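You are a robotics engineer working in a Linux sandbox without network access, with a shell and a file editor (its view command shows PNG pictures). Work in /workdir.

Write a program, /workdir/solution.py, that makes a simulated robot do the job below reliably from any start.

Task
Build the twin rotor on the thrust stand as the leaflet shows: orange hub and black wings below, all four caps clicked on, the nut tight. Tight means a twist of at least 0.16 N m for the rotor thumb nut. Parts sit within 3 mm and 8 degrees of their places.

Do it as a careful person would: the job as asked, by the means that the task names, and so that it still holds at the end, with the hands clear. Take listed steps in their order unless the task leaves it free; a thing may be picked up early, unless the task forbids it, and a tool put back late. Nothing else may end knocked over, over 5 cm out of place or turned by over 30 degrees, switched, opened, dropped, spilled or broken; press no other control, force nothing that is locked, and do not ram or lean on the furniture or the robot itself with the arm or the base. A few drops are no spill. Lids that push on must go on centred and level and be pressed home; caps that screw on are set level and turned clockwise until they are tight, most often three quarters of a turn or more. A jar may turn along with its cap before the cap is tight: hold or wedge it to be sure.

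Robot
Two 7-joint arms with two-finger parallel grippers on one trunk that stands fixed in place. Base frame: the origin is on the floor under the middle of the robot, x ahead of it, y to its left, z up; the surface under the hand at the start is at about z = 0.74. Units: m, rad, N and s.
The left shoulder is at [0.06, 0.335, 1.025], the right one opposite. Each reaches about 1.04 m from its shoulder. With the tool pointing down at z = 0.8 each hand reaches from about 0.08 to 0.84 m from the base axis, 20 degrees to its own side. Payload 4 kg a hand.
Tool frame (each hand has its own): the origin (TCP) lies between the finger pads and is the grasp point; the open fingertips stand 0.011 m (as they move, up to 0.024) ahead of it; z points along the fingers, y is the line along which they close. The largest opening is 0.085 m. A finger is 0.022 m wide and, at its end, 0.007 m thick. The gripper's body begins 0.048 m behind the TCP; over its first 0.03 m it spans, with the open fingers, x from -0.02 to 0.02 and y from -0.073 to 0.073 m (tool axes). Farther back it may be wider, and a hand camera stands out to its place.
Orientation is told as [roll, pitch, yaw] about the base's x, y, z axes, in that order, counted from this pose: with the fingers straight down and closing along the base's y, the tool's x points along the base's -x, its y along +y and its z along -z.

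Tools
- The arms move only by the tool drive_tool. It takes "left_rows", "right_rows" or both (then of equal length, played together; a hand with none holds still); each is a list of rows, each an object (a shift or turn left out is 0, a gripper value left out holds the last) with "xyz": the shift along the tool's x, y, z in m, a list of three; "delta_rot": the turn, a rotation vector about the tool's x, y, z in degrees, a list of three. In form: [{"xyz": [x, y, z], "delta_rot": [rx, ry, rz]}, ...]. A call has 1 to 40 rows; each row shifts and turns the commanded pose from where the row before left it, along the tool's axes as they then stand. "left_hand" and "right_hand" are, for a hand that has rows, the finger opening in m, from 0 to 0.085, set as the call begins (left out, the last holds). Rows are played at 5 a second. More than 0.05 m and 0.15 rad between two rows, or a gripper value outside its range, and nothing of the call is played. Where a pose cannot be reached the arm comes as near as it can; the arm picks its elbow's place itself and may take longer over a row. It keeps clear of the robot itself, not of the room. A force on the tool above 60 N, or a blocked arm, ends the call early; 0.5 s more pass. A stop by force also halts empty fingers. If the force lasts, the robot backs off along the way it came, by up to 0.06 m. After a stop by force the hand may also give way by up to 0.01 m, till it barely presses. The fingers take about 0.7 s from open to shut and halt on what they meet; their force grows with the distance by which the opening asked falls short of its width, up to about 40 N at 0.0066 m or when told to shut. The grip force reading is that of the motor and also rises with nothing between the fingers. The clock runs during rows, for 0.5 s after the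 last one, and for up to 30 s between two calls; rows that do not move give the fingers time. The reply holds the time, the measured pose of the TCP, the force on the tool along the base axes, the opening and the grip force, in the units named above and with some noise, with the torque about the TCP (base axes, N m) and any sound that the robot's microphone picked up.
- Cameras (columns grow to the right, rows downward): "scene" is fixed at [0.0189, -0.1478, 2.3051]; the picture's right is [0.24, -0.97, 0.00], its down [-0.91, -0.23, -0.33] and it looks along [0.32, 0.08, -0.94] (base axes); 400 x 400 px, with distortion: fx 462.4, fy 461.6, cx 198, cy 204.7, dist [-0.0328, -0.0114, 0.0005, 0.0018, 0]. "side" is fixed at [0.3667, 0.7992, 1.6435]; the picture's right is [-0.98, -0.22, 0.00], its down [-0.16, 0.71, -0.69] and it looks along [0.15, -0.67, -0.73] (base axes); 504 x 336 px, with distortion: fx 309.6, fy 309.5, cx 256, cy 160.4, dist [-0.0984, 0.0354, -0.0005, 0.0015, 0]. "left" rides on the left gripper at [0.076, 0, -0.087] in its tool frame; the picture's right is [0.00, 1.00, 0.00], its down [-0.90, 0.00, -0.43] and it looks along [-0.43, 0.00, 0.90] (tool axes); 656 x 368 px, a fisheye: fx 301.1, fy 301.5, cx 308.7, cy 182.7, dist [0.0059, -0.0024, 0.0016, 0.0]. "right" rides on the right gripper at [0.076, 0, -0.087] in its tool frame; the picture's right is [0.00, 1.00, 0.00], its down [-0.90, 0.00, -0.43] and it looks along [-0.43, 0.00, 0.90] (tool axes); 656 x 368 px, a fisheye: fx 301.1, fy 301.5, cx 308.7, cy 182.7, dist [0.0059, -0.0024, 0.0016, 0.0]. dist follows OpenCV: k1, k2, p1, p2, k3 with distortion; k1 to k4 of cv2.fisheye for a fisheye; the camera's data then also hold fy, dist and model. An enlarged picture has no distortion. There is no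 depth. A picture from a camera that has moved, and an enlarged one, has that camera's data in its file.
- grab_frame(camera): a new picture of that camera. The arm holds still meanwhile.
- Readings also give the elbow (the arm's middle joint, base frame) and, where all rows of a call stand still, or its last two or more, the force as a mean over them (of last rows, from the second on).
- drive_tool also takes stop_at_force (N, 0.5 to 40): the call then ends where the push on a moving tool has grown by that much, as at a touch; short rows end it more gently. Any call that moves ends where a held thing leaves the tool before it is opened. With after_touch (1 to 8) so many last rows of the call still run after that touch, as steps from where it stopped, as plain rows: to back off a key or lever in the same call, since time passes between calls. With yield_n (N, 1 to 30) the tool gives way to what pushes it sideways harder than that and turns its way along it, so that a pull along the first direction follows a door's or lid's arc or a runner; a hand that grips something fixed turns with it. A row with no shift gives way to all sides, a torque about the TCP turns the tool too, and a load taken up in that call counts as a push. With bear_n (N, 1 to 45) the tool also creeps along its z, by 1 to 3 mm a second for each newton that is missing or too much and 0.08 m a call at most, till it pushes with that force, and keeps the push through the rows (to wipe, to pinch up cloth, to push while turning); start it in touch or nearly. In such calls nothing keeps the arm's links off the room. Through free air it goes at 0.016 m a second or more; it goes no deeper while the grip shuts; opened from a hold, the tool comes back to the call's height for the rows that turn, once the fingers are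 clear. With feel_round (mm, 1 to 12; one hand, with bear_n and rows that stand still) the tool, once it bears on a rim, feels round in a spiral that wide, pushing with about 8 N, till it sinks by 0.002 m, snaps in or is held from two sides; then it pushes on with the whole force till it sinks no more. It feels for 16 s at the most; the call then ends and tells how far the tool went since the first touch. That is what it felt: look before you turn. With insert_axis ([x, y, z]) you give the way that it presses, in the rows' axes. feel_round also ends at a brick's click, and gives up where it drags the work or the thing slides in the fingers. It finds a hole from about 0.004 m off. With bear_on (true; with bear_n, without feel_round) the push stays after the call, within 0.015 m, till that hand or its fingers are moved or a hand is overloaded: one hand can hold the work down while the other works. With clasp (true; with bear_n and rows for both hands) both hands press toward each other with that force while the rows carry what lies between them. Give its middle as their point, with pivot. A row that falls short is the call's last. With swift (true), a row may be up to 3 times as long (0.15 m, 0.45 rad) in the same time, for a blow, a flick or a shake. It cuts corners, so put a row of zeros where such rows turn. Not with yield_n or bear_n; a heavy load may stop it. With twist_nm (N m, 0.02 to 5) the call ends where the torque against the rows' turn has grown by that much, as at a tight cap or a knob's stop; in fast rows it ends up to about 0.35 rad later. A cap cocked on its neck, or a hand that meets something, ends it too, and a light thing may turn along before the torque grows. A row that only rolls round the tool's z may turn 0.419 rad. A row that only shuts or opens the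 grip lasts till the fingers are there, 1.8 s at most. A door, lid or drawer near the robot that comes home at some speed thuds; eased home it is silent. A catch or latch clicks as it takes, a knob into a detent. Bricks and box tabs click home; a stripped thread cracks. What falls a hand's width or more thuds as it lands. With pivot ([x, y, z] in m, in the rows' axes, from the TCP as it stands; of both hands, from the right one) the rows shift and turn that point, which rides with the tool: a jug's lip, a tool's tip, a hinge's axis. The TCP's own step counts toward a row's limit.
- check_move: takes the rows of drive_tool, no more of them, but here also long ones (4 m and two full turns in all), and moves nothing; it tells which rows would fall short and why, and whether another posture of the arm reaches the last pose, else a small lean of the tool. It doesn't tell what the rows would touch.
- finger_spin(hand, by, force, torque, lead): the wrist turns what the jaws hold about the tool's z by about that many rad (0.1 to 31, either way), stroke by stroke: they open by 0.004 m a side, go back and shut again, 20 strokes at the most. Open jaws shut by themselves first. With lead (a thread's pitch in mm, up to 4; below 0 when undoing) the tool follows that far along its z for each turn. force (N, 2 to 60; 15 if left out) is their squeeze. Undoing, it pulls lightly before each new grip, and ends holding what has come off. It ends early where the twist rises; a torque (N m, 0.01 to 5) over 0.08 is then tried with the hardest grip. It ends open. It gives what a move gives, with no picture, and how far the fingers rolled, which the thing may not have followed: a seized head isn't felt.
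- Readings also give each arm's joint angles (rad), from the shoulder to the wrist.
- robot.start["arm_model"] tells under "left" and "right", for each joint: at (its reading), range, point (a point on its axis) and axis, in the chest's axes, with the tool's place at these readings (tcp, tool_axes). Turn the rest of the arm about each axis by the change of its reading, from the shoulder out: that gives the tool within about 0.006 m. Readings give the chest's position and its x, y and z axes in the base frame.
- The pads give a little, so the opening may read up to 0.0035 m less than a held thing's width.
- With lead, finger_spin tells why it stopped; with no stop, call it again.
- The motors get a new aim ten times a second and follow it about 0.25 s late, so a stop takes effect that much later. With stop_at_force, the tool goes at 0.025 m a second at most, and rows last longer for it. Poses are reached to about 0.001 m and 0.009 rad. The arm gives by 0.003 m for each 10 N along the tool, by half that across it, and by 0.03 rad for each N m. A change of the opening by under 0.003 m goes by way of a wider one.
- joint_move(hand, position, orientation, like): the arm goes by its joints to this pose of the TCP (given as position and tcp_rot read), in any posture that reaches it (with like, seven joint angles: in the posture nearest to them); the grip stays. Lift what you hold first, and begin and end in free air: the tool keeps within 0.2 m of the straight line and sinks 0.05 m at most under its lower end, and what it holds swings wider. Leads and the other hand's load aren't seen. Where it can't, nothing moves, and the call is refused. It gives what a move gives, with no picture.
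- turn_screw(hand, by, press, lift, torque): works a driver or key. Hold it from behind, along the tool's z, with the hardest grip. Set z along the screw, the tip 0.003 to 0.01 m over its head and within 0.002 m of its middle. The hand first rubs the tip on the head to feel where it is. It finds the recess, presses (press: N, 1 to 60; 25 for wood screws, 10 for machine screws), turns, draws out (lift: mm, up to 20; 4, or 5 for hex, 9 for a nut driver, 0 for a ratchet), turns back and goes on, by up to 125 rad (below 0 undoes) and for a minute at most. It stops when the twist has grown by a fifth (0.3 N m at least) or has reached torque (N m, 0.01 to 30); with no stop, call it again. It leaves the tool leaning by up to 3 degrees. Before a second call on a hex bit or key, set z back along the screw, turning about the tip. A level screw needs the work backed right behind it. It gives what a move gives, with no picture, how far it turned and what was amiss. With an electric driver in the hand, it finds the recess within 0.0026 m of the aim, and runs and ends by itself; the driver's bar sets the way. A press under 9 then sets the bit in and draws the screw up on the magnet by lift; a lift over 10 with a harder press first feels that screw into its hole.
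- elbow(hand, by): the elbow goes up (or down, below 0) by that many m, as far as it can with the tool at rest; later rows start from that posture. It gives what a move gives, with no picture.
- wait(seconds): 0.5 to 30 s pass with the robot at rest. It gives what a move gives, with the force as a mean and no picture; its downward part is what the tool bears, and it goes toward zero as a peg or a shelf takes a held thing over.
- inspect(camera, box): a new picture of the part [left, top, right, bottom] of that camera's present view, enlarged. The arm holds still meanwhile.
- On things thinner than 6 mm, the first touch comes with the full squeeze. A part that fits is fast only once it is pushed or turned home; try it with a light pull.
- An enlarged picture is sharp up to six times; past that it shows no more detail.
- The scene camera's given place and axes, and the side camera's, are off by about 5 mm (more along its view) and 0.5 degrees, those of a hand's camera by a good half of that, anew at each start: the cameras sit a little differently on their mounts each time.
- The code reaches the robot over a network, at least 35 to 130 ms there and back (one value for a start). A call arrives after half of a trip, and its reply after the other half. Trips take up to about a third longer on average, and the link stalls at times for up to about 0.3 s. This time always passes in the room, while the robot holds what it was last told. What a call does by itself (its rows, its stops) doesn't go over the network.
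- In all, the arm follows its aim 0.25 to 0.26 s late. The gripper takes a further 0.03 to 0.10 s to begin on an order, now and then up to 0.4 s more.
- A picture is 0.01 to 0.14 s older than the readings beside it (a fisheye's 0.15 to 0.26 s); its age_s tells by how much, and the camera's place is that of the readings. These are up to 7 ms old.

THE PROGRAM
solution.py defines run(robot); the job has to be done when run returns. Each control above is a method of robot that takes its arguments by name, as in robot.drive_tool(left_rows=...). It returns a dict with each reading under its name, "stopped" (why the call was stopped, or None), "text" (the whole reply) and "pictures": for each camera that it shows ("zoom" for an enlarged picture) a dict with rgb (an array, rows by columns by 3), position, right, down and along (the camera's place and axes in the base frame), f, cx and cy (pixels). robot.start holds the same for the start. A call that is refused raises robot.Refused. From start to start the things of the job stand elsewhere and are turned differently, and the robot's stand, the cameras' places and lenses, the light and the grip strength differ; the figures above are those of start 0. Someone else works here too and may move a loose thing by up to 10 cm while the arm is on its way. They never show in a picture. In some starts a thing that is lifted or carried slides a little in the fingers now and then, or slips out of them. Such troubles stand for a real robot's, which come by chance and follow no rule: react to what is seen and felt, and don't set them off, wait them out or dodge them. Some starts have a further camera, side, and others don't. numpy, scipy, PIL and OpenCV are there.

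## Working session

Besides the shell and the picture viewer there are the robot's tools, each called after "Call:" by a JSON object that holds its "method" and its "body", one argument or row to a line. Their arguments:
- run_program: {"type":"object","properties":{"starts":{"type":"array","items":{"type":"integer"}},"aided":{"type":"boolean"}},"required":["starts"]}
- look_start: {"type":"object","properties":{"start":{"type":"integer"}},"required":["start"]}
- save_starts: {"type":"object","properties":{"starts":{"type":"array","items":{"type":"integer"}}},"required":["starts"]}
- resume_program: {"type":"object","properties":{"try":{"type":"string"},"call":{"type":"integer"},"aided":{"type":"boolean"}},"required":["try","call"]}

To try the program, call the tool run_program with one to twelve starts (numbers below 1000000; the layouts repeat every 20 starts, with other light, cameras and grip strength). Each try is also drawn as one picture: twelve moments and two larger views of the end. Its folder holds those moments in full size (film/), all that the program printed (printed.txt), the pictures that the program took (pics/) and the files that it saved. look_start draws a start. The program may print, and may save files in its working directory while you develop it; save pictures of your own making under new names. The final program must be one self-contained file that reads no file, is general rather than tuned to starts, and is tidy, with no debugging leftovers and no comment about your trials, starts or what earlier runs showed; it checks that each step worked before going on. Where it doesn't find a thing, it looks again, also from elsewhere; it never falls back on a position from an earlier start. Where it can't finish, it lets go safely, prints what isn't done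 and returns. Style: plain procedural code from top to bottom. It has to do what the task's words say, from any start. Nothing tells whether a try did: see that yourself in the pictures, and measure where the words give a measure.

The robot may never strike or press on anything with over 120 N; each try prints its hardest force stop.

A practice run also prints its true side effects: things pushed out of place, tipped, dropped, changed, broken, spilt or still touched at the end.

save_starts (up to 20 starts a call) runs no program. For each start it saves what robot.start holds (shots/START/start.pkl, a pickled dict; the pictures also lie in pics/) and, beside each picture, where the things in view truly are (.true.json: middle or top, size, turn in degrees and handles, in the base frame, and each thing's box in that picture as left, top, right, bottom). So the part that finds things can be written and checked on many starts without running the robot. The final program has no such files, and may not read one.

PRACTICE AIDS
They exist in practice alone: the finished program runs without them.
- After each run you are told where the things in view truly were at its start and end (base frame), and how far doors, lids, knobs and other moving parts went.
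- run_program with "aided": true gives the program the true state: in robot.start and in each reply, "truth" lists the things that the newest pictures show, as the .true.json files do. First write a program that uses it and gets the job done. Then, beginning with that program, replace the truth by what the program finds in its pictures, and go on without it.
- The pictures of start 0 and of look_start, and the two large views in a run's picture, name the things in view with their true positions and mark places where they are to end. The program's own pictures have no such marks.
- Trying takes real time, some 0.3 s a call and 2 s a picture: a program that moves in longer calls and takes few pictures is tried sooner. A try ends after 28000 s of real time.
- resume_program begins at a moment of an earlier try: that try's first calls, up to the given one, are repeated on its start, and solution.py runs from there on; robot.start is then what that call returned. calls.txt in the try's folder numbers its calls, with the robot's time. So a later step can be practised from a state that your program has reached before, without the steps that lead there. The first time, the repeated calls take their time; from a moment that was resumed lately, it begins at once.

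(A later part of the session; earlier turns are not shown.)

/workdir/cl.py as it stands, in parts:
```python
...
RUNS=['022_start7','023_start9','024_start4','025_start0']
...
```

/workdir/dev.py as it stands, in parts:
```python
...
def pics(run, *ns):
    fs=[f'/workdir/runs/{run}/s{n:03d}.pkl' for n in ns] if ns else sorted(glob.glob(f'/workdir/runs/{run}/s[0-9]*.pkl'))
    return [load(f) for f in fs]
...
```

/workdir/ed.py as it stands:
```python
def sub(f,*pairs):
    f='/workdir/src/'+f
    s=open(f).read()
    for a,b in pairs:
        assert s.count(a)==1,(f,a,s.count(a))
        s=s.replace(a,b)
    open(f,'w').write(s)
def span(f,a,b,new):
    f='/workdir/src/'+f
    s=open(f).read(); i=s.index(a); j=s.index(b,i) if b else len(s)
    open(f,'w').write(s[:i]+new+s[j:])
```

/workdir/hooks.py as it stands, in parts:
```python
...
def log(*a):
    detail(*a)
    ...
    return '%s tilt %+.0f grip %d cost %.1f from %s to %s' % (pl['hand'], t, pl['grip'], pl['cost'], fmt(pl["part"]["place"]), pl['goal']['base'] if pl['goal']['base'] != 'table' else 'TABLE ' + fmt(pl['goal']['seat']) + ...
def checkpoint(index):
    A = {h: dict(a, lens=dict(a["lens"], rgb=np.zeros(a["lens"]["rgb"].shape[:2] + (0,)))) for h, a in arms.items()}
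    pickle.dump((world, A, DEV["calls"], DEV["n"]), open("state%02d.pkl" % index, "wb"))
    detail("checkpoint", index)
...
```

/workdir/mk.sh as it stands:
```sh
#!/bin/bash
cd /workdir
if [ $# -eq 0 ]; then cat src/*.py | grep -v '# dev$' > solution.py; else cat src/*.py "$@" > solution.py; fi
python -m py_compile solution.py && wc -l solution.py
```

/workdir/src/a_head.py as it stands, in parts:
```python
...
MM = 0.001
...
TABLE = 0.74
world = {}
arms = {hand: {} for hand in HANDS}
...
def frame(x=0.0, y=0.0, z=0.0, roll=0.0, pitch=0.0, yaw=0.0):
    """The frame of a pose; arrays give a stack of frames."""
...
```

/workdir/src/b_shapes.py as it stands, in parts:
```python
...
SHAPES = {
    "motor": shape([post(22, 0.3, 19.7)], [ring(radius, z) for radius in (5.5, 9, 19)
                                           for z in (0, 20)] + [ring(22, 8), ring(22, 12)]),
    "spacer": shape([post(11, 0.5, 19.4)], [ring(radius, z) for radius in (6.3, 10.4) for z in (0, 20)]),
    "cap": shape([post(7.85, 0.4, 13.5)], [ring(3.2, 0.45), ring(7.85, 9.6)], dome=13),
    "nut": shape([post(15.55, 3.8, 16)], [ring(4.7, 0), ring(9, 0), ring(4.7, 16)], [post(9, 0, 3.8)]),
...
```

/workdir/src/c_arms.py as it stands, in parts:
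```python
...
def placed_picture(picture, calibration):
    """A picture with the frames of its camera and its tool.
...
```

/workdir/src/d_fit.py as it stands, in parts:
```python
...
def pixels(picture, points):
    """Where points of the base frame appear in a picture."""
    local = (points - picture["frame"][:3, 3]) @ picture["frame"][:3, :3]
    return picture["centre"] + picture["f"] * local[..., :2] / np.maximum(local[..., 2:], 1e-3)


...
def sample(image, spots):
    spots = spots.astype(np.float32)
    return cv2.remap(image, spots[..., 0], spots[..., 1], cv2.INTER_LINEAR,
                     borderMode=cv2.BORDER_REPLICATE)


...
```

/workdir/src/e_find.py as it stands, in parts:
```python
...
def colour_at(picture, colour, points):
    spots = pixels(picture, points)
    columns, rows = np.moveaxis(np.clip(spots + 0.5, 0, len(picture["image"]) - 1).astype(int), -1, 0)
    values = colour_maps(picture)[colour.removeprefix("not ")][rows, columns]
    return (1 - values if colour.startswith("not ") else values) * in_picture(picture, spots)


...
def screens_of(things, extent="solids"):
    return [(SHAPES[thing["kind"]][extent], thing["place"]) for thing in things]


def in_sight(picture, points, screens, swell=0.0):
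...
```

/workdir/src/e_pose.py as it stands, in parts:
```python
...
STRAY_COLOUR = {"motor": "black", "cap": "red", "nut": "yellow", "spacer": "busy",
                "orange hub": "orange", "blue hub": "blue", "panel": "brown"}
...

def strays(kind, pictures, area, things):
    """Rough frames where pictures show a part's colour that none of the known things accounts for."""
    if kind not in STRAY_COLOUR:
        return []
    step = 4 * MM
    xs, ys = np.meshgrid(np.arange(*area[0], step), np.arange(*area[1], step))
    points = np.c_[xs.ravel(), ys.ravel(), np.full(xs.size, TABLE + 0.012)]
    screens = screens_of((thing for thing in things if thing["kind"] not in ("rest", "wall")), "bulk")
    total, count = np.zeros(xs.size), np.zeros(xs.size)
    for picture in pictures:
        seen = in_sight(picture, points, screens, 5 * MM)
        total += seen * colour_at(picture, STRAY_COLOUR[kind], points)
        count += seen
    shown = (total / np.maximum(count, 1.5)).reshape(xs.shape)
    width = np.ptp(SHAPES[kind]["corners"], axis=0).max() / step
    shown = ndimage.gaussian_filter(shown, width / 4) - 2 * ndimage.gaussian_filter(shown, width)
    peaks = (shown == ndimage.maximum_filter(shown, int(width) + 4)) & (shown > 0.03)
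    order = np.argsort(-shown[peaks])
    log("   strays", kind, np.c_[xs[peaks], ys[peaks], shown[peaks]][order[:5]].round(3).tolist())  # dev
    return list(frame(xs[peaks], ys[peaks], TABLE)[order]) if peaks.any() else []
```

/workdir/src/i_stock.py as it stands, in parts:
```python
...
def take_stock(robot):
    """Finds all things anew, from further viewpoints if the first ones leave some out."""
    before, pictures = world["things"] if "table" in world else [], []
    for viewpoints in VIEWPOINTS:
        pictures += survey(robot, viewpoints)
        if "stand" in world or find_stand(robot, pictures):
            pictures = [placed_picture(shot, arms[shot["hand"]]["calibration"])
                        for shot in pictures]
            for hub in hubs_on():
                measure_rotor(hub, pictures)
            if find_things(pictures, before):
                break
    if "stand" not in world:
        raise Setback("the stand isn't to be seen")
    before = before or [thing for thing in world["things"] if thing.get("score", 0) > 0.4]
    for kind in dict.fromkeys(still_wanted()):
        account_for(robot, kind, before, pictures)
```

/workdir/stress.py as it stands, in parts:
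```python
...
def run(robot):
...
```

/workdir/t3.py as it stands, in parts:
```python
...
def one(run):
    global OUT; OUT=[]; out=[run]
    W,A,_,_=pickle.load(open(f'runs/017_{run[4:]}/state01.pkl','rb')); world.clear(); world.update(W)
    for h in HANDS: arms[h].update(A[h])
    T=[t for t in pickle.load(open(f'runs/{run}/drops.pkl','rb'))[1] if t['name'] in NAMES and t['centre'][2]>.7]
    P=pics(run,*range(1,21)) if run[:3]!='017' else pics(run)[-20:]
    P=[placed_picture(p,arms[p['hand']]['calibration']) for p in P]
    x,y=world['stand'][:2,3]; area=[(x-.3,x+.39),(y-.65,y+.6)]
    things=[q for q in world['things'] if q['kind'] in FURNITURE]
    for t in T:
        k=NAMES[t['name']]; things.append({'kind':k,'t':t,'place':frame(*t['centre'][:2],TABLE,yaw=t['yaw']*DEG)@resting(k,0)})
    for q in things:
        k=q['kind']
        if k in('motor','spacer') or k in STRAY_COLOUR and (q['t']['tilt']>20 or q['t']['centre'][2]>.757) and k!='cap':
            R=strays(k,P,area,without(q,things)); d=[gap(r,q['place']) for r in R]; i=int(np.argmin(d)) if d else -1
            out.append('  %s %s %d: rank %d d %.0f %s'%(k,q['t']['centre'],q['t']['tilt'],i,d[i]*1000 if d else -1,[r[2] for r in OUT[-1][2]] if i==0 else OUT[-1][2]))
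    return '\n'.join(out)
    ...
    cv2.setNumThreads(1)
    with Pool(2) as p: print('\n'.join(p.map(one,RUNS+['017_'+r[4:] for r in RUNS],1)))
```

```bash
cd /workdir; python - <<'EOF'
from ed import *
span('e_pose.py','def strays(',None,'''def strays(kind, pictures, area, things):
    """Rough frames where a part's colour shows that none of the known things accounts for.

    Places that have changed since the first survey come first.
    """
    if kind not in STRAY_COLOUR:
        return []
    step = 4 * MM
    xs, ys = np.meshgrid(np.arange(*area[0], step), np.arange(*area[1], step))
    points = np.c_[xs.ravel(), ys.ravel(), np.full(xs.size, TABLE + 0.012)]
    screens = screens_of((thing for thing in things if thing["kind"] not in ("rest", "wall")), "bulk")
    total, count = np.zeros(xs.size), np.zeros(xs.size)
    for picture, first in zip(pictures, world["first survey"]):
        seen = in_sight(picture, points, screens, 5 * MM)
        now, then = (sample(view["tones"], pixels(view, points).reshape(*xs.shape, 2))
                     for view in (picture, first))
        changed = np.clip(np.linalg.norm(now - then, axis=2).ravel() / 0.1 - 0.3, 0.1, 1)
        total += seen * changed * colour_at(picture, STRAY_COLOUR[kind], points)
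        count += seen
    shown = (total / np.maximum(count, 1.5)).reshape(xs.shape)
    width = np.ptp(SHAPES[kind]["corners"], axis=0).max() / step
    shown = ndimage.gaussian_filter(shown, width / 4) - 2 * ndimage.gaussian_filter(shown, width)
    peaks = (shown == ndimage.maximum_filter(shown, int(width) + 4)) & (shown > 0.015)
    order = np.argsort(-shown[peaks])
    log("   strays", kind, np.c_[xs[peaks], ys[peaks], shown[peaks]][order[:5]].round(3).tolist())  # dev
    return list(frame(xs[peaks], ys[peaks], TABLE)[order]) if peaks.any() else []
''')
s=open('/workdir/t3.py').read()
s=s.replace("    x,y=world","    world['first survey']=[placed_picture(p,arms[p['hand']]['calibration']) for p in pics('017_'+run[4:],*range(1,11))]\n    x,y=world")
s=s.replace("RUNS+['017_'+r[4:] for r in RUNS]","RUNS")
open('/workdir/t3.py','w').write(s)
EOF
time python t3.py
```

```text
022_start7
  motor [0.441, 0.198, 0.75] 0: rank 0 d 20 [0.217, 0.188, 0.149, 0.145, 0.14]
  orange hub [0.574, 0.233, 0.759] 13: rank 0 d 4 [0.337, 0.209]
  spacer [0.388, 0.327, 0.75] 180: rank 0 d 2 [0.381, 0.253, 0.237, 0.209, 0.189]
  motor [0.324, -0.32, 0.75] 0: rank 0 d 23 [0.329, 0.188, 0.149, 0.145, 0.127]
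023_start9
  motor [0.452, 0.514, 0.75] 180: rank 0 d 10 [0.441, 0.086, 0.085, 0.069, 0.057]
  orange hub [0.503, 0.483, 0.751] 90: rank 0 d 5 [0.342, 0.169]
  spacer [0.623, 0.088, 0.75] 0: rank 1 d 8 [[0.543, 0.5, 0.334], [0.631, 0.088, 0.278], [0.479, 0.488, 0.245], [0.575, -0.024, 0.201], [0.483, 0.26, 0.195]]
  motor [0.443, -0.266, 0.75] 0: rank 0 d 20 [0.167, 0.091, 0.087, 0.086, 0.079]
  nut [0.565, -0.047, 0.756] 143: rank 0 d 5 [0.529, 0.03, 0.018, 0.015, 0.015]
024_start4
  motor [0.471, -0.068, 0.762] 90: rank 0 d 15 [0.374, 0.223, 0.134, 0.131, 0.082]
  spacer [0.532, 0.458, 0.751] 90: rank 0 d 10 [0.323, 0.282, 0.264, 0.222, 0.191]
  motor [0.64, -0.289, 0.755] 0: rank 4 d 6 [[0.757, 0.392, 0.223], [0.729, 0.468, 0.134], [0.501, -0.072, 0.131], [0.529, 0.44, 0.131], [0.645, -0.292, 0.117]]
  blue hub [0.752, -0.288, 0.751] 90: rank 0 d 9 [0.329]
  nut [0.734, -0.318, 0.748] 180: rank 0 d 5 [0.536]
025_start0
  motor [0.341, 0.016, 0.75] 0: rank 0 d 22 [0.35, 0.265, 0.13, 0.097, 0.094]
  orange hub [0.656, 0.117, 0.751] 90: rank 0 d 4 [0.293, 0.182]
  spacer [0.393, -0.321, 0.75] 180: rank 0 d 2 [0.356, 0.316, 0.257, 0.226, 0.202]
  motor [0.482, 0.125, 0.75] 0: rank 1 d 21 [[0.631, 0.078, 0.265], [0.503, 0.122, 0.168], [0.371, 0.014, 0.148], [0.483, 0.33, 0.13], [0.655, -0.45, 0.094]]
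  nut [0.603, 0.061, 0.758] 0: rank 0 d 16 [0.37, 0.02, 0.02, 0.018]
real	0m19.703s
user	0m33.911s
sys	0m1.463s
```

```bash
cd /workdir; python - <<'EOF'
from ed import *
sub('i_stock.py',('''                        for shot in pictures]
''','''                        for shot in pictures]
            world.setdefault("first survey", pictures[:2 * len(viewpoints)])
'''))
s=open('hooks.py').read()
s=s.replace('pickle.dump((world, A,','pickle.dump(({k: v for k, v in world.items() if k != "first survey"}, A,')
open('hooks.py','w').write(s)
EOF
./mk.sh hooks.py; cp -r src old/src_029; du -sh runs; df -h /workdir | tail -1
```

```text
2260 solution.py
1.5G	runs
/dev/vda        252G  3.0G   79G   4% /
```

Call:
{"method": "run_program", "body": {
  "starts": [27,25,35,22,30,29,33,34]
}}

```text
start 27: the program ran to its end; ended at 1196 s after 426 calls; force stops 0; side effects: none; picture: runs/029_start27/film.png
truly, at the start (base frame, m): ring motor middle [0.432, 0.179, 0.75], turned -161.0 degrees; orange rotor hub middle [0.601, 0.258, 0.757], turned -171.0 degrees; black rotor wing middle [0.337, 0.458, 0.744], turned 103.0 degrees; black rotor wing middle [0.524, 0.029, 0.745], turned -86.0 degrees; spacer sleeve middle [0.287, 0.161, 0.75], turned -122.0 degrees; ring motor middle [0.31, -0.284, 0.75], turned 82.0 degrees; blue rotor hub middle [0.741, -0.176, 0.757], turned 164.0 degrees; white rotor wing middle [0.3, 0.025, 0.744], turned 43.0 degrees; white rotor wing middle [0.458, -0.318, 0.751], turned -152.0 degrees; solar panel middle [0.654, -0.025, 0.748], turned 66.0 degrees; pin cap middle [0.336, 0.142, 0.747], turned 149.0 degrees; pin cap middle [0.593, 0.145, 0.747], turned -54.0 degrees; pin cap middle [0.36, -0.206, 0.747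], turned 79.0 degrees; pin cap middle [0.374, -0.093, 0.747], turned -118.0 degrees; rotor thumb nut middle [0.633, 0.08, 0.748], turned -2.0 degrees; wing rest middle [0.509, -0.268, 0.745], turned -95.0 degrees
truly, at the end (base frame, m): ring motor middle [0.455, 0.02, 0.79], turned -160.0 degrees; orange rotor hub middle [0.455, 0.02, 0.817], turned -93.0 degrees; black rotor wing middle [0.46, 0.12, 0.811], turned 87.0 degrees; black rotor wing middle [0.45, -0.08, 0.811], turned -92.0 degrees; spacer sleeve middle [0.455, 0.02, 0.844], turned -121.0 degrees; ring motor middle [0.455, 0.02, 0.864], turned 78.0 degrees; blue rotor hub middle [0.455, 0.02, 0.891], turned -179.0 degrees; white rotor wing middle [0.354, 0.018, 0.885], turned -178.0 degrees; white rotor wing middle [0.555, 0.021, 0.885], turned 0.0 degrees; solar panel middle [0.455, 0.02, 0.916], turned 0.0 degrees; pin cap middle [0.453, -0.01, 0.825], turned 131.0 degrees; pin cap middle [0.425, 0.02, 0.899], turned -52.0 degrees; pin cap middle [0.485, 0.021, 0.899], turned 78.0 degrees; pin cap middle [0.457, 0.05, 0.825], turned 165.0 degrees; rotor thumb nut middle [0.455, 0.02, 0.933], turned 0.0 degrees; wing rest middle [0.485, 0.295, 0.745], turned 90.0 degrees
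black wing: stopped in row 7 (left hand): the held thing left the tool
steps 15 sim 1196 s, real 1644 s, 100 pictures

start 25: the program ran to its end; ended at 1139 s after 404 calls; force stops 0; side effects: none; picture: runs/029_start25/film.png
truly, at the start (base frame, m): ring motor middle [0.556, -0.087, 0.75], turned 90.0 degrees; orange rotor hub middle [0.495, 0.395, 0.757], turned -1.0 degrees; black rotor wing middle [0.7, 0.028, 0.744], turned -90.0 degrees; black rotor wing middle [0.635, 0.437, 0.744], turned 42.0 degrees; spacer sleeve middle [0.625, -0.101, 0.75], turned 26.0 degrees; ring motor middle [0.401, 0.039, 0.75], turned 76.0 degrees; blue rotor hub middle [0.771, -0.087, 0.757], turned 81.0 degrees; white rotor wing middle [0.547, -0.276, 0.747], turned 152.0 degrees; white rotor wing middle [0.628, -0.448, 0.744], turned -141.0 degrees; solar panel middle [0.805, 0.036, 0.748], turned 73.0 degrees; pin cap middle [0.402, 0.197, 0.747], turned 24.0 degrees; pin cap middle [0.601, 0.143, 0.747], turned 123.0 degrees; pin cap middle [0.421, -0.25, 0.747], turned 115.0 degrees; pin cap middle [0.476, -0.409, 0.747], turned -163.0 degrees; rotor thumb nut middle [0.485, 0.066, 0.748], turned -40.0 degrees
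truly, at the end (base frame, m): ring motor middle [0.605, 0.02, 0.79], turned 90.0 degrees; orange rotor hub middle [0.605, 0.02, 0.817], turned 88.0 degrees; black rotor wing middle [0.601, -0.081, 0.811], turned -93.0 degrees; black rotor wing middle [0.61, 0.12, 0.811], turned 87.0 degrees; spacer sleeve middle [0.605, 0.02, 0.844], turned 26.0 degrees; ring motor middle [0.605, 0.02, 0.864], turned 63.0 degrees; blue rotor hub middle [0.605, 0.02, 0.891], turned -1.0 degrees; white rotor wing middle [0.504, 0.023, 0.885], turned 178.0 degrees; white rotor wing middle [0.705, 0.02, 0.885], turned 0.0 degrees; solar panel middle [0.605, 0.02, 0.916], turned -90.0 degrees; pin cap middle [0.604, -0.01, 0.825], turned 20.0 degrees; pin cap middle [0.575, 0.021, 0.899], turned -116.0 degrees; pin cap middle [0.606, 0.05, 0.825], turned 115.0 degrees; pin cap middle [0.635, 0.02, 0.899], turned -164.0 degrees; rotor thumb nut middle [0.605, 0.02, 0.933], turned -41.0 degrees
steps 15 sim 1138 s, real 1514 s, 84 pictures

start 35: the program ran to its end; ended at 1068 s after 379 calls; force stops 0; side effects: none; picture: runs/029_start35/film.png
truly, at the start (base frame, m): ring motor middle [0.761, 0.287, 0.75], turned 44.0 degrees; orange rotor hub middle [0.76, 0.06, 0.757], turned -113.0 degrees; black rotor wing middle [0.496, 0.17, 0.744], turned 85.0 degrees; black rotor wing middle [0.438, 0.476, 0.744], turned 132.0 degrees; spacer sleeve middle [0.529, 0.061, 0.75], turned 91.0 degrees; ring motor middle [0.678, -0.108, 0.75], turned -65.0 degrees; blue rotor hub middle [0.572, -0.098, 0.757], turned 138.0 degrees; white rotor wing middle [0.472, -0.23, 0.744], turned 158.0 degrees; white rotor wing middle [0.679, -0.483, 0.744], turned -41.0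 degrees; solar panel middle [0.854, 0.027, 0.748], turned -75.0 degrees; pin cap middle [0.785, 0.228, 0.747], turned 172.0 degrees; pin cap middle [0.469, 0.307, 0.747], turned 102.0 degrees; pin cap middle [0.774, -0.218, 0.747], turned -140.0 degrees; pin cap middle [0.453, 0.017, 0.747], turned -2.0 degrees; rotor thumb nut middle [0.462, -0.032, 0.748], turned 162.0 degrees
truly, at the end (base frame, m): ring motor middle [0.605, 0.02, 0.864], turned 42.0 degrees; orange rotor hub middle [0.605, 0.02, 0.817], turned -90.0 degrees; black rotor wing middle [0.606, -0.081, 0.811], turned -89.0 degrees; black rotor wing middle [0.605, 0.121, 0.811], turned 90.0 degrees; spacer sleeve middle [0.605, 0.02, 0.844], turned 149.0 degrees; ring motor middle [0.605, 0.02, 0.79], turned -66.0 degrees; blue rotor hub middle [0.605, 0.02, 0.891], turned 177.0 degrees; white rotor wing middle [0.504, 0.026, 0.885], turned 176.0 degrees; white rotor wing middle [0.705, 0.017, 0.885], turned -1.0 degrees; solar panel middle [0.605, 0.02, 0.916], turned -90.0 degrees; pin cap middle [0.635, 0.019, 0.899], turned 169.0 degrees; pin cap middle [0.604, 0.05, 0.825], turned 103.0 degrees; pin cap middle [0.575, 0.021, 0.899], turned -141.0 degrees; pin cap middle [0.605, -0.01, 0.825], turned -4.0 degrees; rotor thumb nut middle [0.605, 0.02, 0.933], turned 163.0 degrees
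steps 15 sim 1068 s, real 1410 s, 82 pictures

start 22: the program ran to its end; ended at 1055 s after 379 calls; force stops 0; side effects: none; picture: runs/029_start22/film.png
truly, at the start (base frame, m): ring motor middle [0.454, 0.212, 0.75], turned 144.0 degrees; orange rotor hub middle [0.43, 0.473, 0.757], turned 133.0 degrees; black rotor wing middle [0.711, 0.148, 0.744], turned -34.0 degrees; black rotor wing middle [0.763, 0.36, 0.744], turned 79.0 degrees; spacer sleeve middle [0.4, 0.287, 0.75], turned 64.0 degrees; ring motor middle [0.66, -0.077, 0.75], turned 95.0 degrees; blue rotor hub middle [0.788, -0.216, 0.757], turned 101.0 degrees; white rotor wing middle [0.419, -0.256, 0.744], turned -89.0 degrees; white rotor wing middle [0.451, 0.047, 0.744], turned 24.0 degrees; solar panel middle [0.812, -0.098, 0.748], turned -157.0 degrees; pin cap middle [0.601, 0.406, 0.747], turned 15.0 degrees; pin cap middle [0.468, 0.351, 0.747], turned 61.0 degrees; pin cap middle [0.475, -0.392, 0.747], turned 0.0 degrees; pin cap middle [0.587, -0.145, 0.747], turned 55.0 degrees; rotor thumb nut middle [0.511, -0.293, 0.748], turned 108.0 degrees
truly, at the end (base frame, m): ring motor middle [0.605, 0.02, 0.864], turned 142.0 degrees; orange rotor hub middle [0.605, 0.02, 0.817], turned 89.0 degrees; black rotor wing middle [0.607, 0.121, 0.811], turned 88.0 degrees; black rotor wing middle [0.604, -0.08, 0.811], turned -90.0 degrees; spacer sleeve middle [0.605, 0.02, 0.844], turned 78.0 degrees; ring motor middle [0.605, 0.02, 0.79], turned 94.0 degrees; blue rotor hub middle [0.605, 0.02, 0.891], turned 178.0 degrees; white rotor wing middle [0.705, 0.016, 0.885], turned -2.0 degrees; white rotor wing middle [0.504, 0.024, 0.885], turned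 178.0 degrees; solar panel middle [0.605, 0.02, 0.916], turned 180.0 degrees; pin cap middle [0.635, 0.019, 0.899], turned 14.0 degrees; pin cap middle [0.605, 0.05, 0.825], turned 63.0 degrees; pin cap middle [0.604, -0.01, 0.825], turned 0.0 degrees; pin cap middle [0.575, 0.021, 0.899], turned 40.0 degrees; rotor thumb nut middle [0.605, 0.02, 0.933], turned 108.0 degrees
steps 15 sim 1054 s, real 1356 s, 82 pictures

start 30: the program ran to its end; ended at 1060 s after 395 calls; force stops 0; side effects: none; picture: runs/029_start30/film.png
truly, at the start (base frame, m): ring motor middle [0.433, 0.381, 0.75], turned -65.0 degrees; orange rotor hub middle [0.562, 0.183, 0.757], turned 150.0 degrees; black rotor wing middle [0.449, 0.498, 0.744], turned 179.0 degrees; black rotor wing middle [0.411, 0.252, 0.744], turned 106.0 degrees; spacer sleeve middle [0.606, -0.09, 0.75], turned -10.0 degrees; ring motor middle [0.505, -0.068, 0.75], turned -128.0 degrees; blue rotor hub middle [0.739, -0.131, 0.757], turned 44.0 degrees; white rotor wing middle [0.498, -0.426, 0.744], turned -84.0 degrees; white rotor wing middle [0.399, 0.008, 0.744], turned 106.0 degrees; solar panel middle [0.702, -0.034, 0.748], turned -2.0 degrees; pin cap middle [0.705, 0.233, 0.747], turned 120.0 degrees; pin cap middle [0.714, 0.374, 0.747], turned -79.0 degrees; pin cap middle [0.563, -0.388, 0.747], turned -92.0 degrees; pin cap middle [0.68, 0.063, 0.747], turned -162.0 degrees; rotor thumb nut middle [0.389, -0.288, 0.748], turned -43.0 degrees; wing rest middle [0.585, -0.205, 0.745], turned -90.0 degrees
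truly, at the end (base frame, m): ring motor middle [0.555, 0.07, 0.864], turned -63.0 degrees; orange rotor hub middle [0.555, 0.07, 0.817], turned 90.0 degrees; black rotor wing middle [0.555, -0.03, 0.811], turned -90.0 degrees; black rotor wing middle [0.554, 0.171, 0.811], turned 90.0 degrees; spacer sleeve middle [0.555, 0.07, 0.844], turned -9.0 degrees; ring motor middle [0.555, 0.07, 0.79], turned -128.0 degrees; blue rotor hub middle [0.555, 0.07, 0.891], turned -1.0 degrees; white rotor wing middle [0.655, 0.068, 0.885], turned -1.0 degrees; white rotor wing middle [0.454, 0.074, 0.885], turned 177.0 degrees; solar panel middle [0.555, 0.07, 0.916], turned 3.0 degrees; pin cap middle [0.525, 0.071, 0.899], turned 116.0 degrees; pin cap middle [0.585, 0.069, 0.899], turned -78.0 degrees; pin cap middle [0.555, 0.04, 0.825], turned -77.0 degrees; pin cap middle [0.555, 0.1, 0.825], turned -177.0 degrees; rotor thumb nut middle [0.555, 0.07, 0.933], turned -43.0 degrees; wing rest middle [0.585, 0.345, 0.745], turned 90.0 degrees
white wing: it isn't where it was
steps 15 sim 1060 s, real 1344 s, 95 pictures

start 29: the program ran to its end; ended at 1156 s after 411 calls; force stops 0; side effects: none; picture: runs/029_start29/film.png
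truly, at the start (base frame, m): ring motor middle [0.47, 0.269, 0.75], turned -113.0 degrees; orange rotor hub middle [0.428, 0.439, 0.757], turned -122.0 degrees; black rotor wing middle [0.56, 0.333, 0.751], turned 111.0 degrees; black rotor wing middle [0.579, 0.534, 0.744], turned 119.0 degrees; spacer sleeve middle [0.624, 0.088, 0.75], turned -147.0 degrees; ring motor middle [0.454, -0.245, 0.75], turned 100.0 degrees; blue rotor hub middle [0.543, -0.048, 0.757], turned -133.0 degrees; white rotor wing middle [0.384, 0.052, 0.744], turned 148.0 degrees; white rotor wing middle [0.382, 0.225, 0.744], turned 107.0 degrees; solar panel middle [0.76, 0.088, 0.748], turned 158.0 degrees; pin cap middle [0.345, 0.342, 0.747], turned 175.0 degrees; pin cap middle [0.734, 0.235, 0.747], turned 68.0 degrees; pin cap middle [0.451, -0.083, 0.747], turned -57.0 degrees; pin cap middle [0.491, -0.116, 0.747], turned 171.0 degrees; rotor thumb nut middle [0.706, -0.105, 0.748], turned -72.0 degrees
truly, at the end (base frame, m): ring motor middle [0.555, 0.07, 0.79], turned -112.0 degrees; orange rotor hub middle [0.555, 0.07, 0.817], turned -86.0 degrees; black rotor wing middle [0.564, -0.03, 0.811], turned -84.0 degrees; black rotor wing middle [0.548, 0.17, 0.811], turned 94.0 degrees; spacer sleeve middle [0.555, 0.07, 0.844], turned -145.0 degrees; ring motor middle [0.555, 0.07, 0.864], turned 103.0 degrees; blue rotor hub middle [0.555, 0.07, 0.891], turned -180.0 degrees; white rotor wing middle [0.454, 0.068, 0.885], turned -178.0 degrees; white rotor wing middle [0.655, 0.07, 0.885], turned -1.0 degrees; solar panel middle [0.555, 0.07, 0.916], turned 90.0 degrees; pin cap middle [0.585, 0.07, 0.899], turned -49.0 degrees; pin cap middle [0.525, 0.07, 0.899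], turned 72.0 degrees; pin cap middle [0.553, 0.1, 0.825], turned -85.0 degrees; pin cap middle [0.557, 0.04, 0.825], turned -172.0 degrees; rotor thumb nut middle [0.555, 0.07, 0.933], turned -72.0 degrees; wing rest middle [0.595, 0.33, 0.745], turned 111.0 degrees
steps 15 sim 1156 s, real 1478 s, 96 pictures

start 33: the program ran to its end; ended at 1139 s after 421 calls; force stops 0; side effects: none; picture: runs/029_start33/film.png
truly, at the start (base frame, m): ring motor middle [0.381, -0.219, 0.75], turned 12.0 degrees; orange rotor hub middle [0.273, 0.094, 0.757], turned 112.0 degrees; black rotor wing middle [0.385, 0.219, 0.751], turned 109.0 degrees; black rotor wing middle [0.563, 0.377, 0.744], turned 82.0 degrees; spacer sleeve middle [0.277, 0.275, 0.75], turned 166.0 degrees; ring motor middle [0.357, 0.043, 0.75], turned 146.0 degrees; blue rotor hub middle [0.46, -0.316, 0.757], turned 1.0 degrees; white rotor wing middle [0.68, -0.301, 0.746], turned -89.0 degrees; white rotor wing middle [0.579, -0.238, 0.751], turned -83.0 degrees; solar panel middle [0.676, 0.05, 0.748], turned 106.0 degrees; pin cap middle [0.631, 0.211, 0.747], turned 28.0 degrees; pin cap middle [0.291, 0.345, 0.747], turned 29.0 degrees; pin cap middle [0.346, 0.099, 0.747], turned -84.0 degrees; pin cap middle [0.587, -0.031, 0.747], turned 143.0 degrees; rotor thumb nut middle [0.469, -0.082, 0.748], turned -136.0 degrees; wing rest middle [0.417, 0.257, 0.745], turned 117.0 degrees
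truly, at the end (base frame, m): ring motor middle [0.455, 0.02, 0.864], turned 17.0 degrees; orange rotor hub middle [0.455, 0.02, 0.817], turned 90.0 degrees; black rotor wing middle [0.457, 0.121, 0.811], turned 88.0 degrees; black rotor wing middle [0.454, -0.081, 0.811], turned -91.0 degrees; spacer sleeve middle [0.455, 0.02, 0.844], turned 167.0 degrees; ring motor middle [0.455, 0.02, 0.79], turned 145.0 degrees; blue rotor hub middle [0.455, 0.02, 0.891], turned 0.0 degrees; white rotor wing middle [0.354, 0.021, 0.885], turned 179.0 degrees; white rotor wing middle [0.555, 0.02, 0.885], turned 0.0 degrees; solar panel middle [0.455, 0.02, 0.916], turned 180.0 degrees; pin cap middle [0.485, 0.02, 0.899], turned 26.0 degrees; pin cap middle [0.425, 0.02, 0.899], turned -136.0 degrees; pin cap middle [0.455, -0.01, 0.825], turned -84.0 degrees; pin cap middle [0.455, 0.05, 0.825], turned 139.0 degrees; rotor thumb nut middle [0.455, 0.02, 0.933], turned -105.0 degrees; wing rest middle [0.417, 0.257, 0.745], turned 117.0 degrees
motor: the fingers didn't get it
steps 15 sim 1138 s, real 1527 s, 95 pictures

start 34: the program ran to its end; ended at 1277 s after 466 calls; force stops 0; side effects: none; picture: runs/029_start34/film.png
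truly, at the start (base frame, m): ring motor middle [0.305, 0.018, 0.75], turned 85.0 degrees; orange rotor hub middle [0.568, 0.338, 0.757], turned 54.0 degrees; black rotor wing middle [0.422, 0.15, 0.751], turned 112.0 degrees; black rotor wing middle [0.476, 0.183, 0.751], turned 112.0 degrees; spacer sleeve middle [0.43, -0.005, 0.75], turned -55.0 degrees; ring motor middle [0.491, -0.44, 0.75], turned 129.0 degrees; blue rotor hub middle [0.622, -0.168, 0.757], turned 74.0 degrees; white rotor wing middle [0.63, 0.093, 0.744], turned 131.0 degrees; white rotor wing middle [0.347, -0.291, 0.744], turned -55.0 degrees; solar panel middle [0.618, -0.055, 0.748], turned -80.0 degrees; pin cap middle [0.307, 0.401, 0.747], turned -30.0 degrees; pin cap middle [0.399, 0.329, 0.747], turned 71.0 degrees; pin cap middle [0.414, -0.118, 0.747], turned -116.0 degrees; pin cap middle [0.406, -0.169, 0.747], turned -112.0 degrees; rotor thumb nut middle [0.362, -0.061, 0.748], turned 60.0 degrees; wing rest middle [0.453, 0.156, 0.745], turned 112.0 degrees
truly, at the end (base frame, m): ring motor middle [0.505, -0.03, 0.79], turned 101.0 degrees; orange rotor hub middle [0.505, -0.03, 0.817], turned -89.0 degrees; black rotor wing middle [0.507, -0.131, 0.811], turned -88.0 degrees; black rotor wing middle [0.504, 0.071, 0.811], turned 90.0 degrees; spacer sleeve middle [0.505, -0.03, 0.844], turned -98.0 degrees; ring motor middle [0.505, -0.03, 0.864], turned 129.0 degrees; blue rotor hub middle [0.505, -0.03, 0.891], turned 3.0 degrees; white rotor wing middle [0.404, -0.035, 0.885], turned -177.0 degrees; white rotor wing middle [0.605, -0.027, 0.885], turned 1.0 degrees; solar panel middle [0.505, -0.03, 0.916], turned -90.0 degrees; pin cap middle [0.535, -0.029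, 0.899], turned 153.0 degrees; pin cap middle [0.475, -0.032, 0.899], turned -167.0 degrees; pin cap middle [0.504, 0.0, 0.825], turned -144.0 degrees; pin cap middle [0.505, -0.06, 0.825], turned 38.0 degrees; rotor thumb nut middle [0.505, -0.03, 0.933], turned 45.0 degrees; wing rest middle [0.535, -0.305, 0.745], turned -90.0 degrees
white wing: it doesn't go on
steps 15 sim 1277 s, real 1717 s, 99 pictures
```

View /workdir/runs/029_start29/film.png

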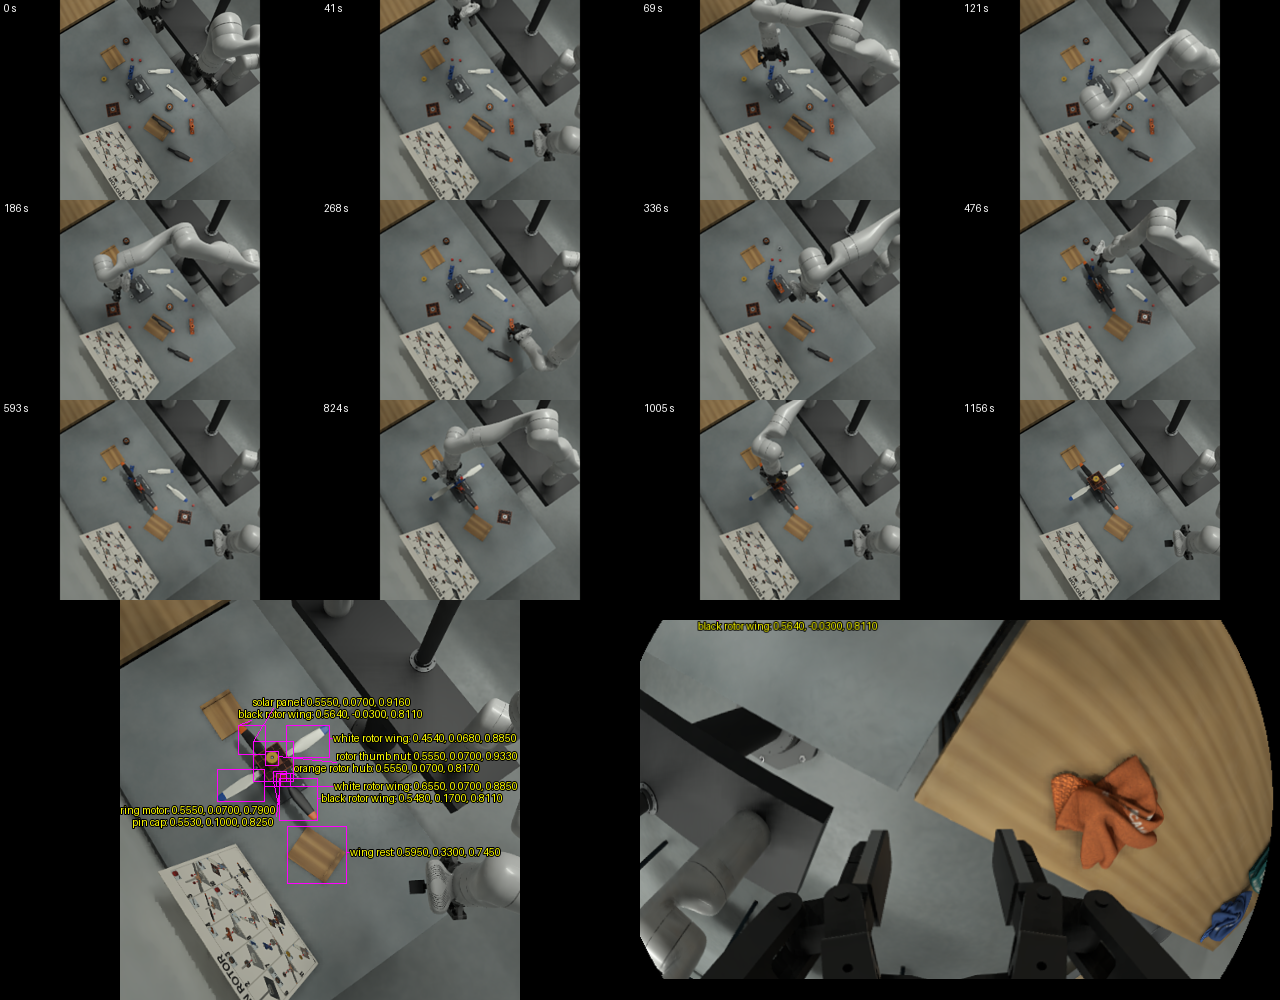

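```bash
cd /workdir; for s in 27 25 35 22 30 29 33 34; do echo "== $s"; grep -E "   hub |rotor|squared|straighten|checkpoint" runs/029_start$s/detail.txt | sed -E 's/^\[[^]]*\] +//; s/hub \[[^|]*\| [-0-9.]+ [-0-9.]+ ([-0-9.]+)\].*/\1/; s/checkpoint /|/; s/ \[0.*//' | tr '\n' ' '; echo; done
```

```text
== 27
|0 |1 -89.9 |2 -88.9 -88.7 |3 rotor orange hub was 1.3 turned by -0.1 -88.3 squared by -1.7 -91.7 |4 -91.1 -90.3 |5 -91.5 -94.8 -93.4 |6 |7 |8 178.6 |9 178.7 178.5 |10 178.7 178.2 |11 178.1 squared by 1.9 -179.0 -178.0 |12 -179.0 -179.3 |13 rotor orange hub was -3.4 turned by 0.9 rotor blue hub was 0.7 turned by 0.9 |14 
== 25
|0 |1 -90.3 |2 -89.9 -89.8 |3 -89.5 -88.9 |4 -89.1 -89.6 |5 -88.2 squared by -1.8 -92.1 |6 |7 |8 179.9 |9 179.9 -178.4 |10 -178.3 squared by -1.7 -179.9 |11 179.9 177.7 177.2 |12 177.2 squared by 2.8 179.8 |13 rotor orange hub was -2.1 turned by -0.8 rotor blue hub was -0.2 turned by -1.4 |14 
== 35
|0 |1 -89.7 |2 -89.5 -91.0 |3 -89.6 -84.3 |4 -84.0 squared by -6.0 -88.5 |5 -88.1 squared by -1.9 -90.1 |6 |7 |8 -180.0 |9 -179.8 -179.8 |10 178.8 179.2 |11 179.0 179.1 178.7 |12 179.6 176.6 |13 rotor orange hub was -0.1 turned by 1.1 rotor blue hub was -3.4 turned by 0.1 |14 
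== 22
|0 |1 89.8 |2 89.9 93.3 |3 93.4 squared by -3.4 88.2 |4 88.5 86.8 |5 87.3 squared by 2.7 87.1 |6 |7 |8 179.9 |9 179.8 179.5 |10 161.5 -179.8 |11 -179.4 178.8 |12 179.1 177.6 |13 rotor orange hub was -2.9 turned by 1.1 rotor blue hub was -2.4 turned by -0.0 |14 
== 30
|0 |1 90.1 |2 90.3 90.0 |3 90.3 88.4 |4 88.2 squared by 1.8 89.9 |5 89.7 89.5 |6 |7 |8 -180.0 |9 rotor orange hub was -0.5 turned by 0.9 rotor blue hub was 0.0 turned by -0.2 -179.8 -175.3 |10 -175.5 squared by -4.5 -177.8 |11 -177.0 squared by -3.0 -178.1 |12 -177.8 squared by -2.2 176.5 |13 rotor orange hub was 0.4 turned by -0.0 rotor blue hub was -3.5 turned by 1.2 |14 
== 29
|0 |1 89.1 |2 89.4 89.5 |3 91.0 86.1 |4 87.8 squared by 3.9 92.0 92.6 |5 92.5 squared by -2.5 92.1 |6 |7 |8 -179.7 |9 -179.7 179.9 |10 -179.3 -179.3 |11 -179.2 179.2 |12 178.8 179.1 |13 rotor orange hub was 2.1 turned by 1.7 rotor blue hub was -0.9 turned by 2.2 |14 
== 33
|0 |1 -89.5 |2 -89.5 -88.3 |3 -87.7 squared by -2.3 -90.3 |4 -90.2 -89.9 |5 -90.7 -90.5 |6 |7 rotor orange hub was -0.5 turned by -0.2 |8 0.5 |9 1.0 1.3 |10 1.1 -0.4 |11 -0.6 -0.7 |12 0.7 -0.1 |13 rotor orange hub was -0.7 turned by -0.1 rotor blue hub was -0.1 turned by -0.3 |14 
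== 34
|0 |1 90.0 |2 89.7 89.5 |3 89.8 88.8 |4 88.8 87.6 88.3 |5 87.6 squared by 2.4 90.1 |6 |7 |8 179.8 |9 179.8 -179.7 |10 169.2 151.2 rotor orange hub was 0.1 turned by 0.1 rotor blue hub was -10.8 turned by 8.6 177.1 squared by 2.9 176.6 |11 177.6 squared by 2.4 -178.7 -178.5 |12 -178.6 -179.2 |13 rotor orange hub was 0.2 turned by 0.2 rotor blue hub was 0.8 turned by 2.3 |14 
```

```bash
cd /workdir; for s in 22 34; do echo "== $s"; sed -n '/checkpoint 10/,/checkpoint 11/p' runs/029_start$s/detail.txt | cut -c1-200; done; echo; grep -B8 -A1 SETBACK runs/029_start33/detail.txt | cut -c1-200;  grep -B6 -A12 SETBACK runs/029_start27/detail.txt | cut -c1-200
```

```text
== 22
[623/835 c260 #56] checkpoint 10
[623/836 c262 #56] white wing left tilt -25 grip 10 cost 5.3 from [417.3 -184.9 739.9 | 0.0 2.5 -89.2] to blue hub
[630/845 c266 #58]    seen [417.7 -184.7 740.3 | -0.2 1.8 -89.2] [0.98 0.98] moved [-0.2 0.4 0.4 | -0.2 -0.7 0.0]
[636/852 c268 #58]    shut 15.9 [ 0.2 -0.6  1. ] 27.8 [0.2 -0.7 -1.0 | 0.1 0.1 0.1]
[646/868 c271 #59]    held [0.0 0.2 0.0 | 0.0 0.0 -0.4] 0.90 slid [0.4 0.2 1.2 | 0.0 0.8 -0.3] 0.90 shift 0.17
[646/868 c271 #59]    hub [0.0 0.0 134.0 | 0.0 -0.0 161.5] 0.00 1
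[654/885 c273 #59]    lower to -3.0: [-0.0 -0.0 -1.2 | -0.1 0.3 0.1] [-0.8  0.   3.3]  
[658/894 c277 #60]    hub [0.0 -0.0 134.0 | 0.0 -0.0 -179.8] 0.66 10
[658/894 c277 #60]    after [-0.1 0.1 0.0 | -0.0 0.0 0.3] 0.73
[664/899 c279 #60] checkpoint 11
== 34
[666/886 c270 #58] checkpoint 10
[666/887 c272 #58] white wing left tilt -25 grip 10 cost 5.2 from [306.4 -232.5 740.8 | 0.0 2.8 -54.8] to blue hub
[675/898 c276 #60]    seen [306.7 -233.7 739.7 | -1.0 1.9 -54.6] [0.93 0.93] moved [1.2 -0.5 -1.1 | -1.0 -0.9 0.1]
[682/903 c278 #60]    shut 16.3 [ 0.6 -0.2  2.1] 34.2 [-0.1 -0.6 0.8 | 0.0 -0.1 0.2]
[692/917 c281 #61]    held [-0.1 0.4 0.0 | -0.0 0.0 -1.2] 0.89 slid [-0.2 0.3 1.2 | -0.1 2.2 -1.1] 0.93 shift 0.19
[692/917 c281 #61]    hub [-0.0 -0.1 134.0 | -0.0 -0.0 169.2] 0.94 6
[698/927 c283 #61]    lower to -3.0: [0.3 -0.6 18.5 | -0.2 0.0 -0.1] [-0.3 -0.8  0. ] STOP 
[702/934 c285 #61]    lower to -3.0: [0.0 0.0 17.9 | 0.3 0.1 -0.0] [0.2 1.2 0.8] STOP 
[706/940 c287 #61]    lower to -3.0: [0.5 -1.1 17.3 | -0.1 -0.5 -0.1] [ 0.2 -0.2  0.3] STOP 
[710/947 c289 #61]    lower to -3.0: [0.3 -0.2 17.2 | 0.3 0.3 -0.0] [0.9 0.7 0.1] STOP 
[713/954 c291 #61]    lower to -3.0: [0.4 -0.4 17.1 | -0.2 0.1 -0.1] [-0.5  0.3  2.1] STOP 
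[717/961 c293 #61]    lower to -3.0: [0.4 0.2 17.1 | 0.0 -0.1 0.3] [ 0.  -0.4 -0.3] STOP 
[721/969 c295 #61]    lower to -3.0: [0.8 -0.5 16.4 | 0.0 0.0 0.2] [ 1.   0.5 -0.2] STOP 
[725/976 c297 #61]    lower to -3.0: [1.0 0.4 16.6 | 0.0 0.0 -0.2] [ 0.4 -0.8  1.7] STOP 
[727/980 c299 #62]    held [-0.0 -0.2 0.0 | 0.0 0.0 0.5] 0.72 slid [-0.2 -0.4 3.6 | -0.1 4.5 0.8] 0.84 shift 0.53
[727/980 c299 #62]    hub [0.0 -0.0 134.0 | -0.0 -0.0 151.2] 0.00 -1
[733/990 c301 #62]    lower to -3.0: [1.3 -0.3 16.2 | 0.2 0.2 -0.1] [-0.5  0.9  1.7] STOP 
[737/999 c303 #62]    lower to -3.0: [0.5 0.9 16.4 | 0.3 -0.2 -0.1] [-0.1  0.1  1.1] STOP 
[740/1006 c305 #62]    lower to -3.0: [-0.1 -0.6 16.3 | 0.2 -0.1 -0.1] [1.1 0.3 1.4] STOP 
[744/1013 c307 #62]    lower to -3.0: [0.9 -0.4 16.5 | 0.1 0.2 -0.1] [0.2 1.  1.3] STOP 
[748/1019 c309 #62]    lower to -3.0: [0.4 0.8 16.0 | 0.1 0.0 0.0] [-0.5  0.   1.3] STOP 
[751/1026 c311 #62]    lower to -3.0: [0.6 -0.1 16.2 | -0.0 -0.1 -0.1] [1.  1.1 1.3] STOP 
[755/1033 c313 #62]    lower to -3.0: [0.3 -0.2 15.9 | -0.0 -0.0 -0.0] [ 0.6 -0.8  0.9] STOP 
[758/1040 c315 #62]    lower to -3.0: [0.6 -1.3 16.3 | -0.0 -0.0 -0.0] [-0.6  0.3  1.2] STOP 
[760/1044 c316 #62]    SETBACK it doesn't go on
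[774/1061 c320 #62]    lower to -8.0: [-0.2 1.3 -0.5 | 0.2 -0.2 -0.0] [-0.6 -0.8 -0.2] STOP 
[820/1110 c346 #72]    rotor orange hub was 0.1 turned by 0.1 [0.09 0.11 0.27 0.84 0.36 0.06]
[820/1112 c346 #72]    rotor blue hub was -10.8 turned by 8.6 [0.2  0.2  0.16 0.25 0.25 0.18 0.91 0.18 0.16 0.18 0.13 0.16]
[820/1116 c346 #72] leaflet 0.66 [722. 292.]; rest 0.89 [453. 156.]; rest 0.88 [ 534. -304.]; white wing 0.70 [ 371. -157.]; cap 0.88 [399. 329.]; cap 0.87 [308. 400.]; panel 0.87 [572. 331.]; nut 0.9
[820/1121 c348 #72] white wing right tilt +0 grip 3 cost 4.8 from [371.3 -159.3 739.5 | 0.2 -0.2 -90.0] to blue hub
[835/1130 c352 #74]    seen [371.4 -158.9 742.0 | 0.9 2.9 -90.1] [1. 1.] moved [-0.4 0.1 2.6 | 0.7 3.2 -0.1]
[841/1135 c354 #74]    shut 16.0 [0.4 0.9 1. ] 34.9 [0.4 -0.5 -0.3 | 0.2 -0.1 -0.2]
[850/1149 c357 #75]    held [-0.1 -0.1 0.0 | -0.0 -0.0 -0.5] 0.91 slid [0.2 -0.1 -0.5 | -0.0 -1.3 -0.5] 0.97 shift 0.22
[850/1149 c357 #75]    hub [-0.1 -0.0 134.0 | -0.0 0.0 177.1] 0.70 36
[857/1165 c359 #75]    lower to -3.0: [0.4 0.6 0.5 | 0.2 -0.3 0.2] [-0.7  0.1  6.2]  
[859/1172 c360 #75]    squared by 2.9
[863/1181 c363 #76]    hub [0.0 -0.1 134.0 | -0.0 0.0 176.6] 0.68 25
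[863/1181 c363 #76]    after [-0.1 0.6 0.3 | -0.0 0.6 -0.2] 0.89
[867/1185 c365 #76] checkpoint 11

[438/581 c181 #42]    shut 21.5 [ 0.6 -0.3  0.6] 38.9 [-1.0 -2.0 -1.2 | 0.1 0.0 -0.1]
[448/601 c184 #43]    held [-0.1 -0.0 0.4 | 0.0 0.0 0.0] 0.92 slid [0.2 -0.0 0.5 | 0.0 0.2 0.0] 1.00 shift 0.05
[459/621 c187 #43]    lower to -3.0: [-0.0 0.4 0.3 | -0.0 0.1 -0.0] [-1.8  0.8  5.5]  
[464/628 c191 #44]    after [0.1 0.5 0.0 | -0.0 0.0 -0.0] 0.90
[472/635 c193 #44] checkpoint 7
[472/636 c195 #44] motor left tilt -38 grip 7 cost 2.7 from [380.7 -219.7 739.9 | 0.0 -0.0 0.0] to stand
[478/643 c197 #45]    seen [380.7 -219.1 739.8 | -0.0 -0.0 0.0] [0.96 0.96] moved [-0.0 0.7 -0.0 | -0.0 -0.0 0.0]
[484/649 c199 #45]    shut 0.0 [0.9 0.3 0.2] 31.6 [-0.3 0.4 -0.6 | 0.2 -0.1 0.2]
[486/650 c200 #45]    SETBACK the fingers didn't get it
[528/703 c225 #55]    rotor orange hub was -0.5 turned by -0.2 [0.11 0.15 0.26 0.79 0.23 0.16]
[336/447 c129 #33]    hub [-0.1 -0.0 60.0 | -0.0 0.0 -88.7] 0.66 35
[336/447 c129 #33]    after [0.0 0.2 0.1 | -0.0 3.6 -0.1] 0.89
[341/451 c131 #33] checkpoint 3
[341/452 c133 #33] black wing left tilt +15 grip 0 cost 4.4 from [352.6 388.6 741.2 | 0.0 2.6 102.8] to orange hub
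[349/462 c137 #35]    seen [352.4 388.0 739.8 | -0.9 2.7 102.8] [0.96 0.96] moved [-0.4 0.3 -1.3 | -0.9 0.1 -0.0]
[356/468 c139 #35]    shut 16.2 [ 0.5  0.1 -0.6] 28.2 [0.0 -0.8 -0.3 | -0.2 0.0 -0.2]
[358/470 c140 #35]    SETBACK stopped in row 7 (left hand): the held thing left the tool
[402/530 c165 #45]    rotor orange hub was 1.3 turned by -0.1 [0.3  0.2  0.17 0.15 0.12 0.31 0.88 0.22 0.18 0.15 0.14 0.14]
[402/539 c165 #45] leaflet 0.61 [669. 304.]; rest 0.95 [485. 295.]; rest 0.78 [ 508. -268.]; black wing 0.83 [344. 385.]; cap 0.95 [593. 145.]; cap 0.88 [374. -93.]; cap 0.85 [336. 142.]; cap 0.84 [ 3
[441/585 c176 #49]    identify black wing 358 0.89 3 | 357 0.89 3 | 355 0.89 3 | 350 0.87 178 | 349 0.87 178
[441/585 c176 #49]    examined black wing [344.5 384.9 741.1 | 0.0 2.6 99.5] -> [344.4 385.5 740.5 | -0.4 2.6 99.5] lean 3 358 0.89
[441/588 c178 #49] black wing left tilt +25 grip 1 cost 4.5 from [344.3 385.5 740.5 | 0.0 2.6 99.5] to orange hub
[452/600 c182 #51]    seen [344.3 385.3 740.4 | -0.6 3.2 99.6] [0.96 0.96] moved [-0.2 0.1 -0.2 | -0.6 0.6 0.1]
[458/607 c184 #51]    shut 16.1 [0.5 1.1 0.7] 27.9 [-0.7 0.6 -1.5 | 0.0 0.2 -0.2]
[467/622 c187 #52]    held [-0.1 -0.1 0.3 | 0.0 -0.0 0.2] 0.97 slid [-0.1 -0.1 0.4 | -0.0 -0.2 0.2] 0.97 shift 0.09
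[467/622 c187 #52]    hub [0.1 -0.2 60.0 | -0.0 0.0 -88.3] 0.74 55
[474/633 c189 #52]    lower to -3.0: [0.1 0.5 -0.9 | -0.1 0.2 -0.4] [-0.4 -1.7  5.4]  
[475/635 c190 #52]    squared by -1.7
[480/643 c194 #53]    hub [-0.0 0.1 60.0 | -0.0 0.0 -91.7] 0.69 28
```

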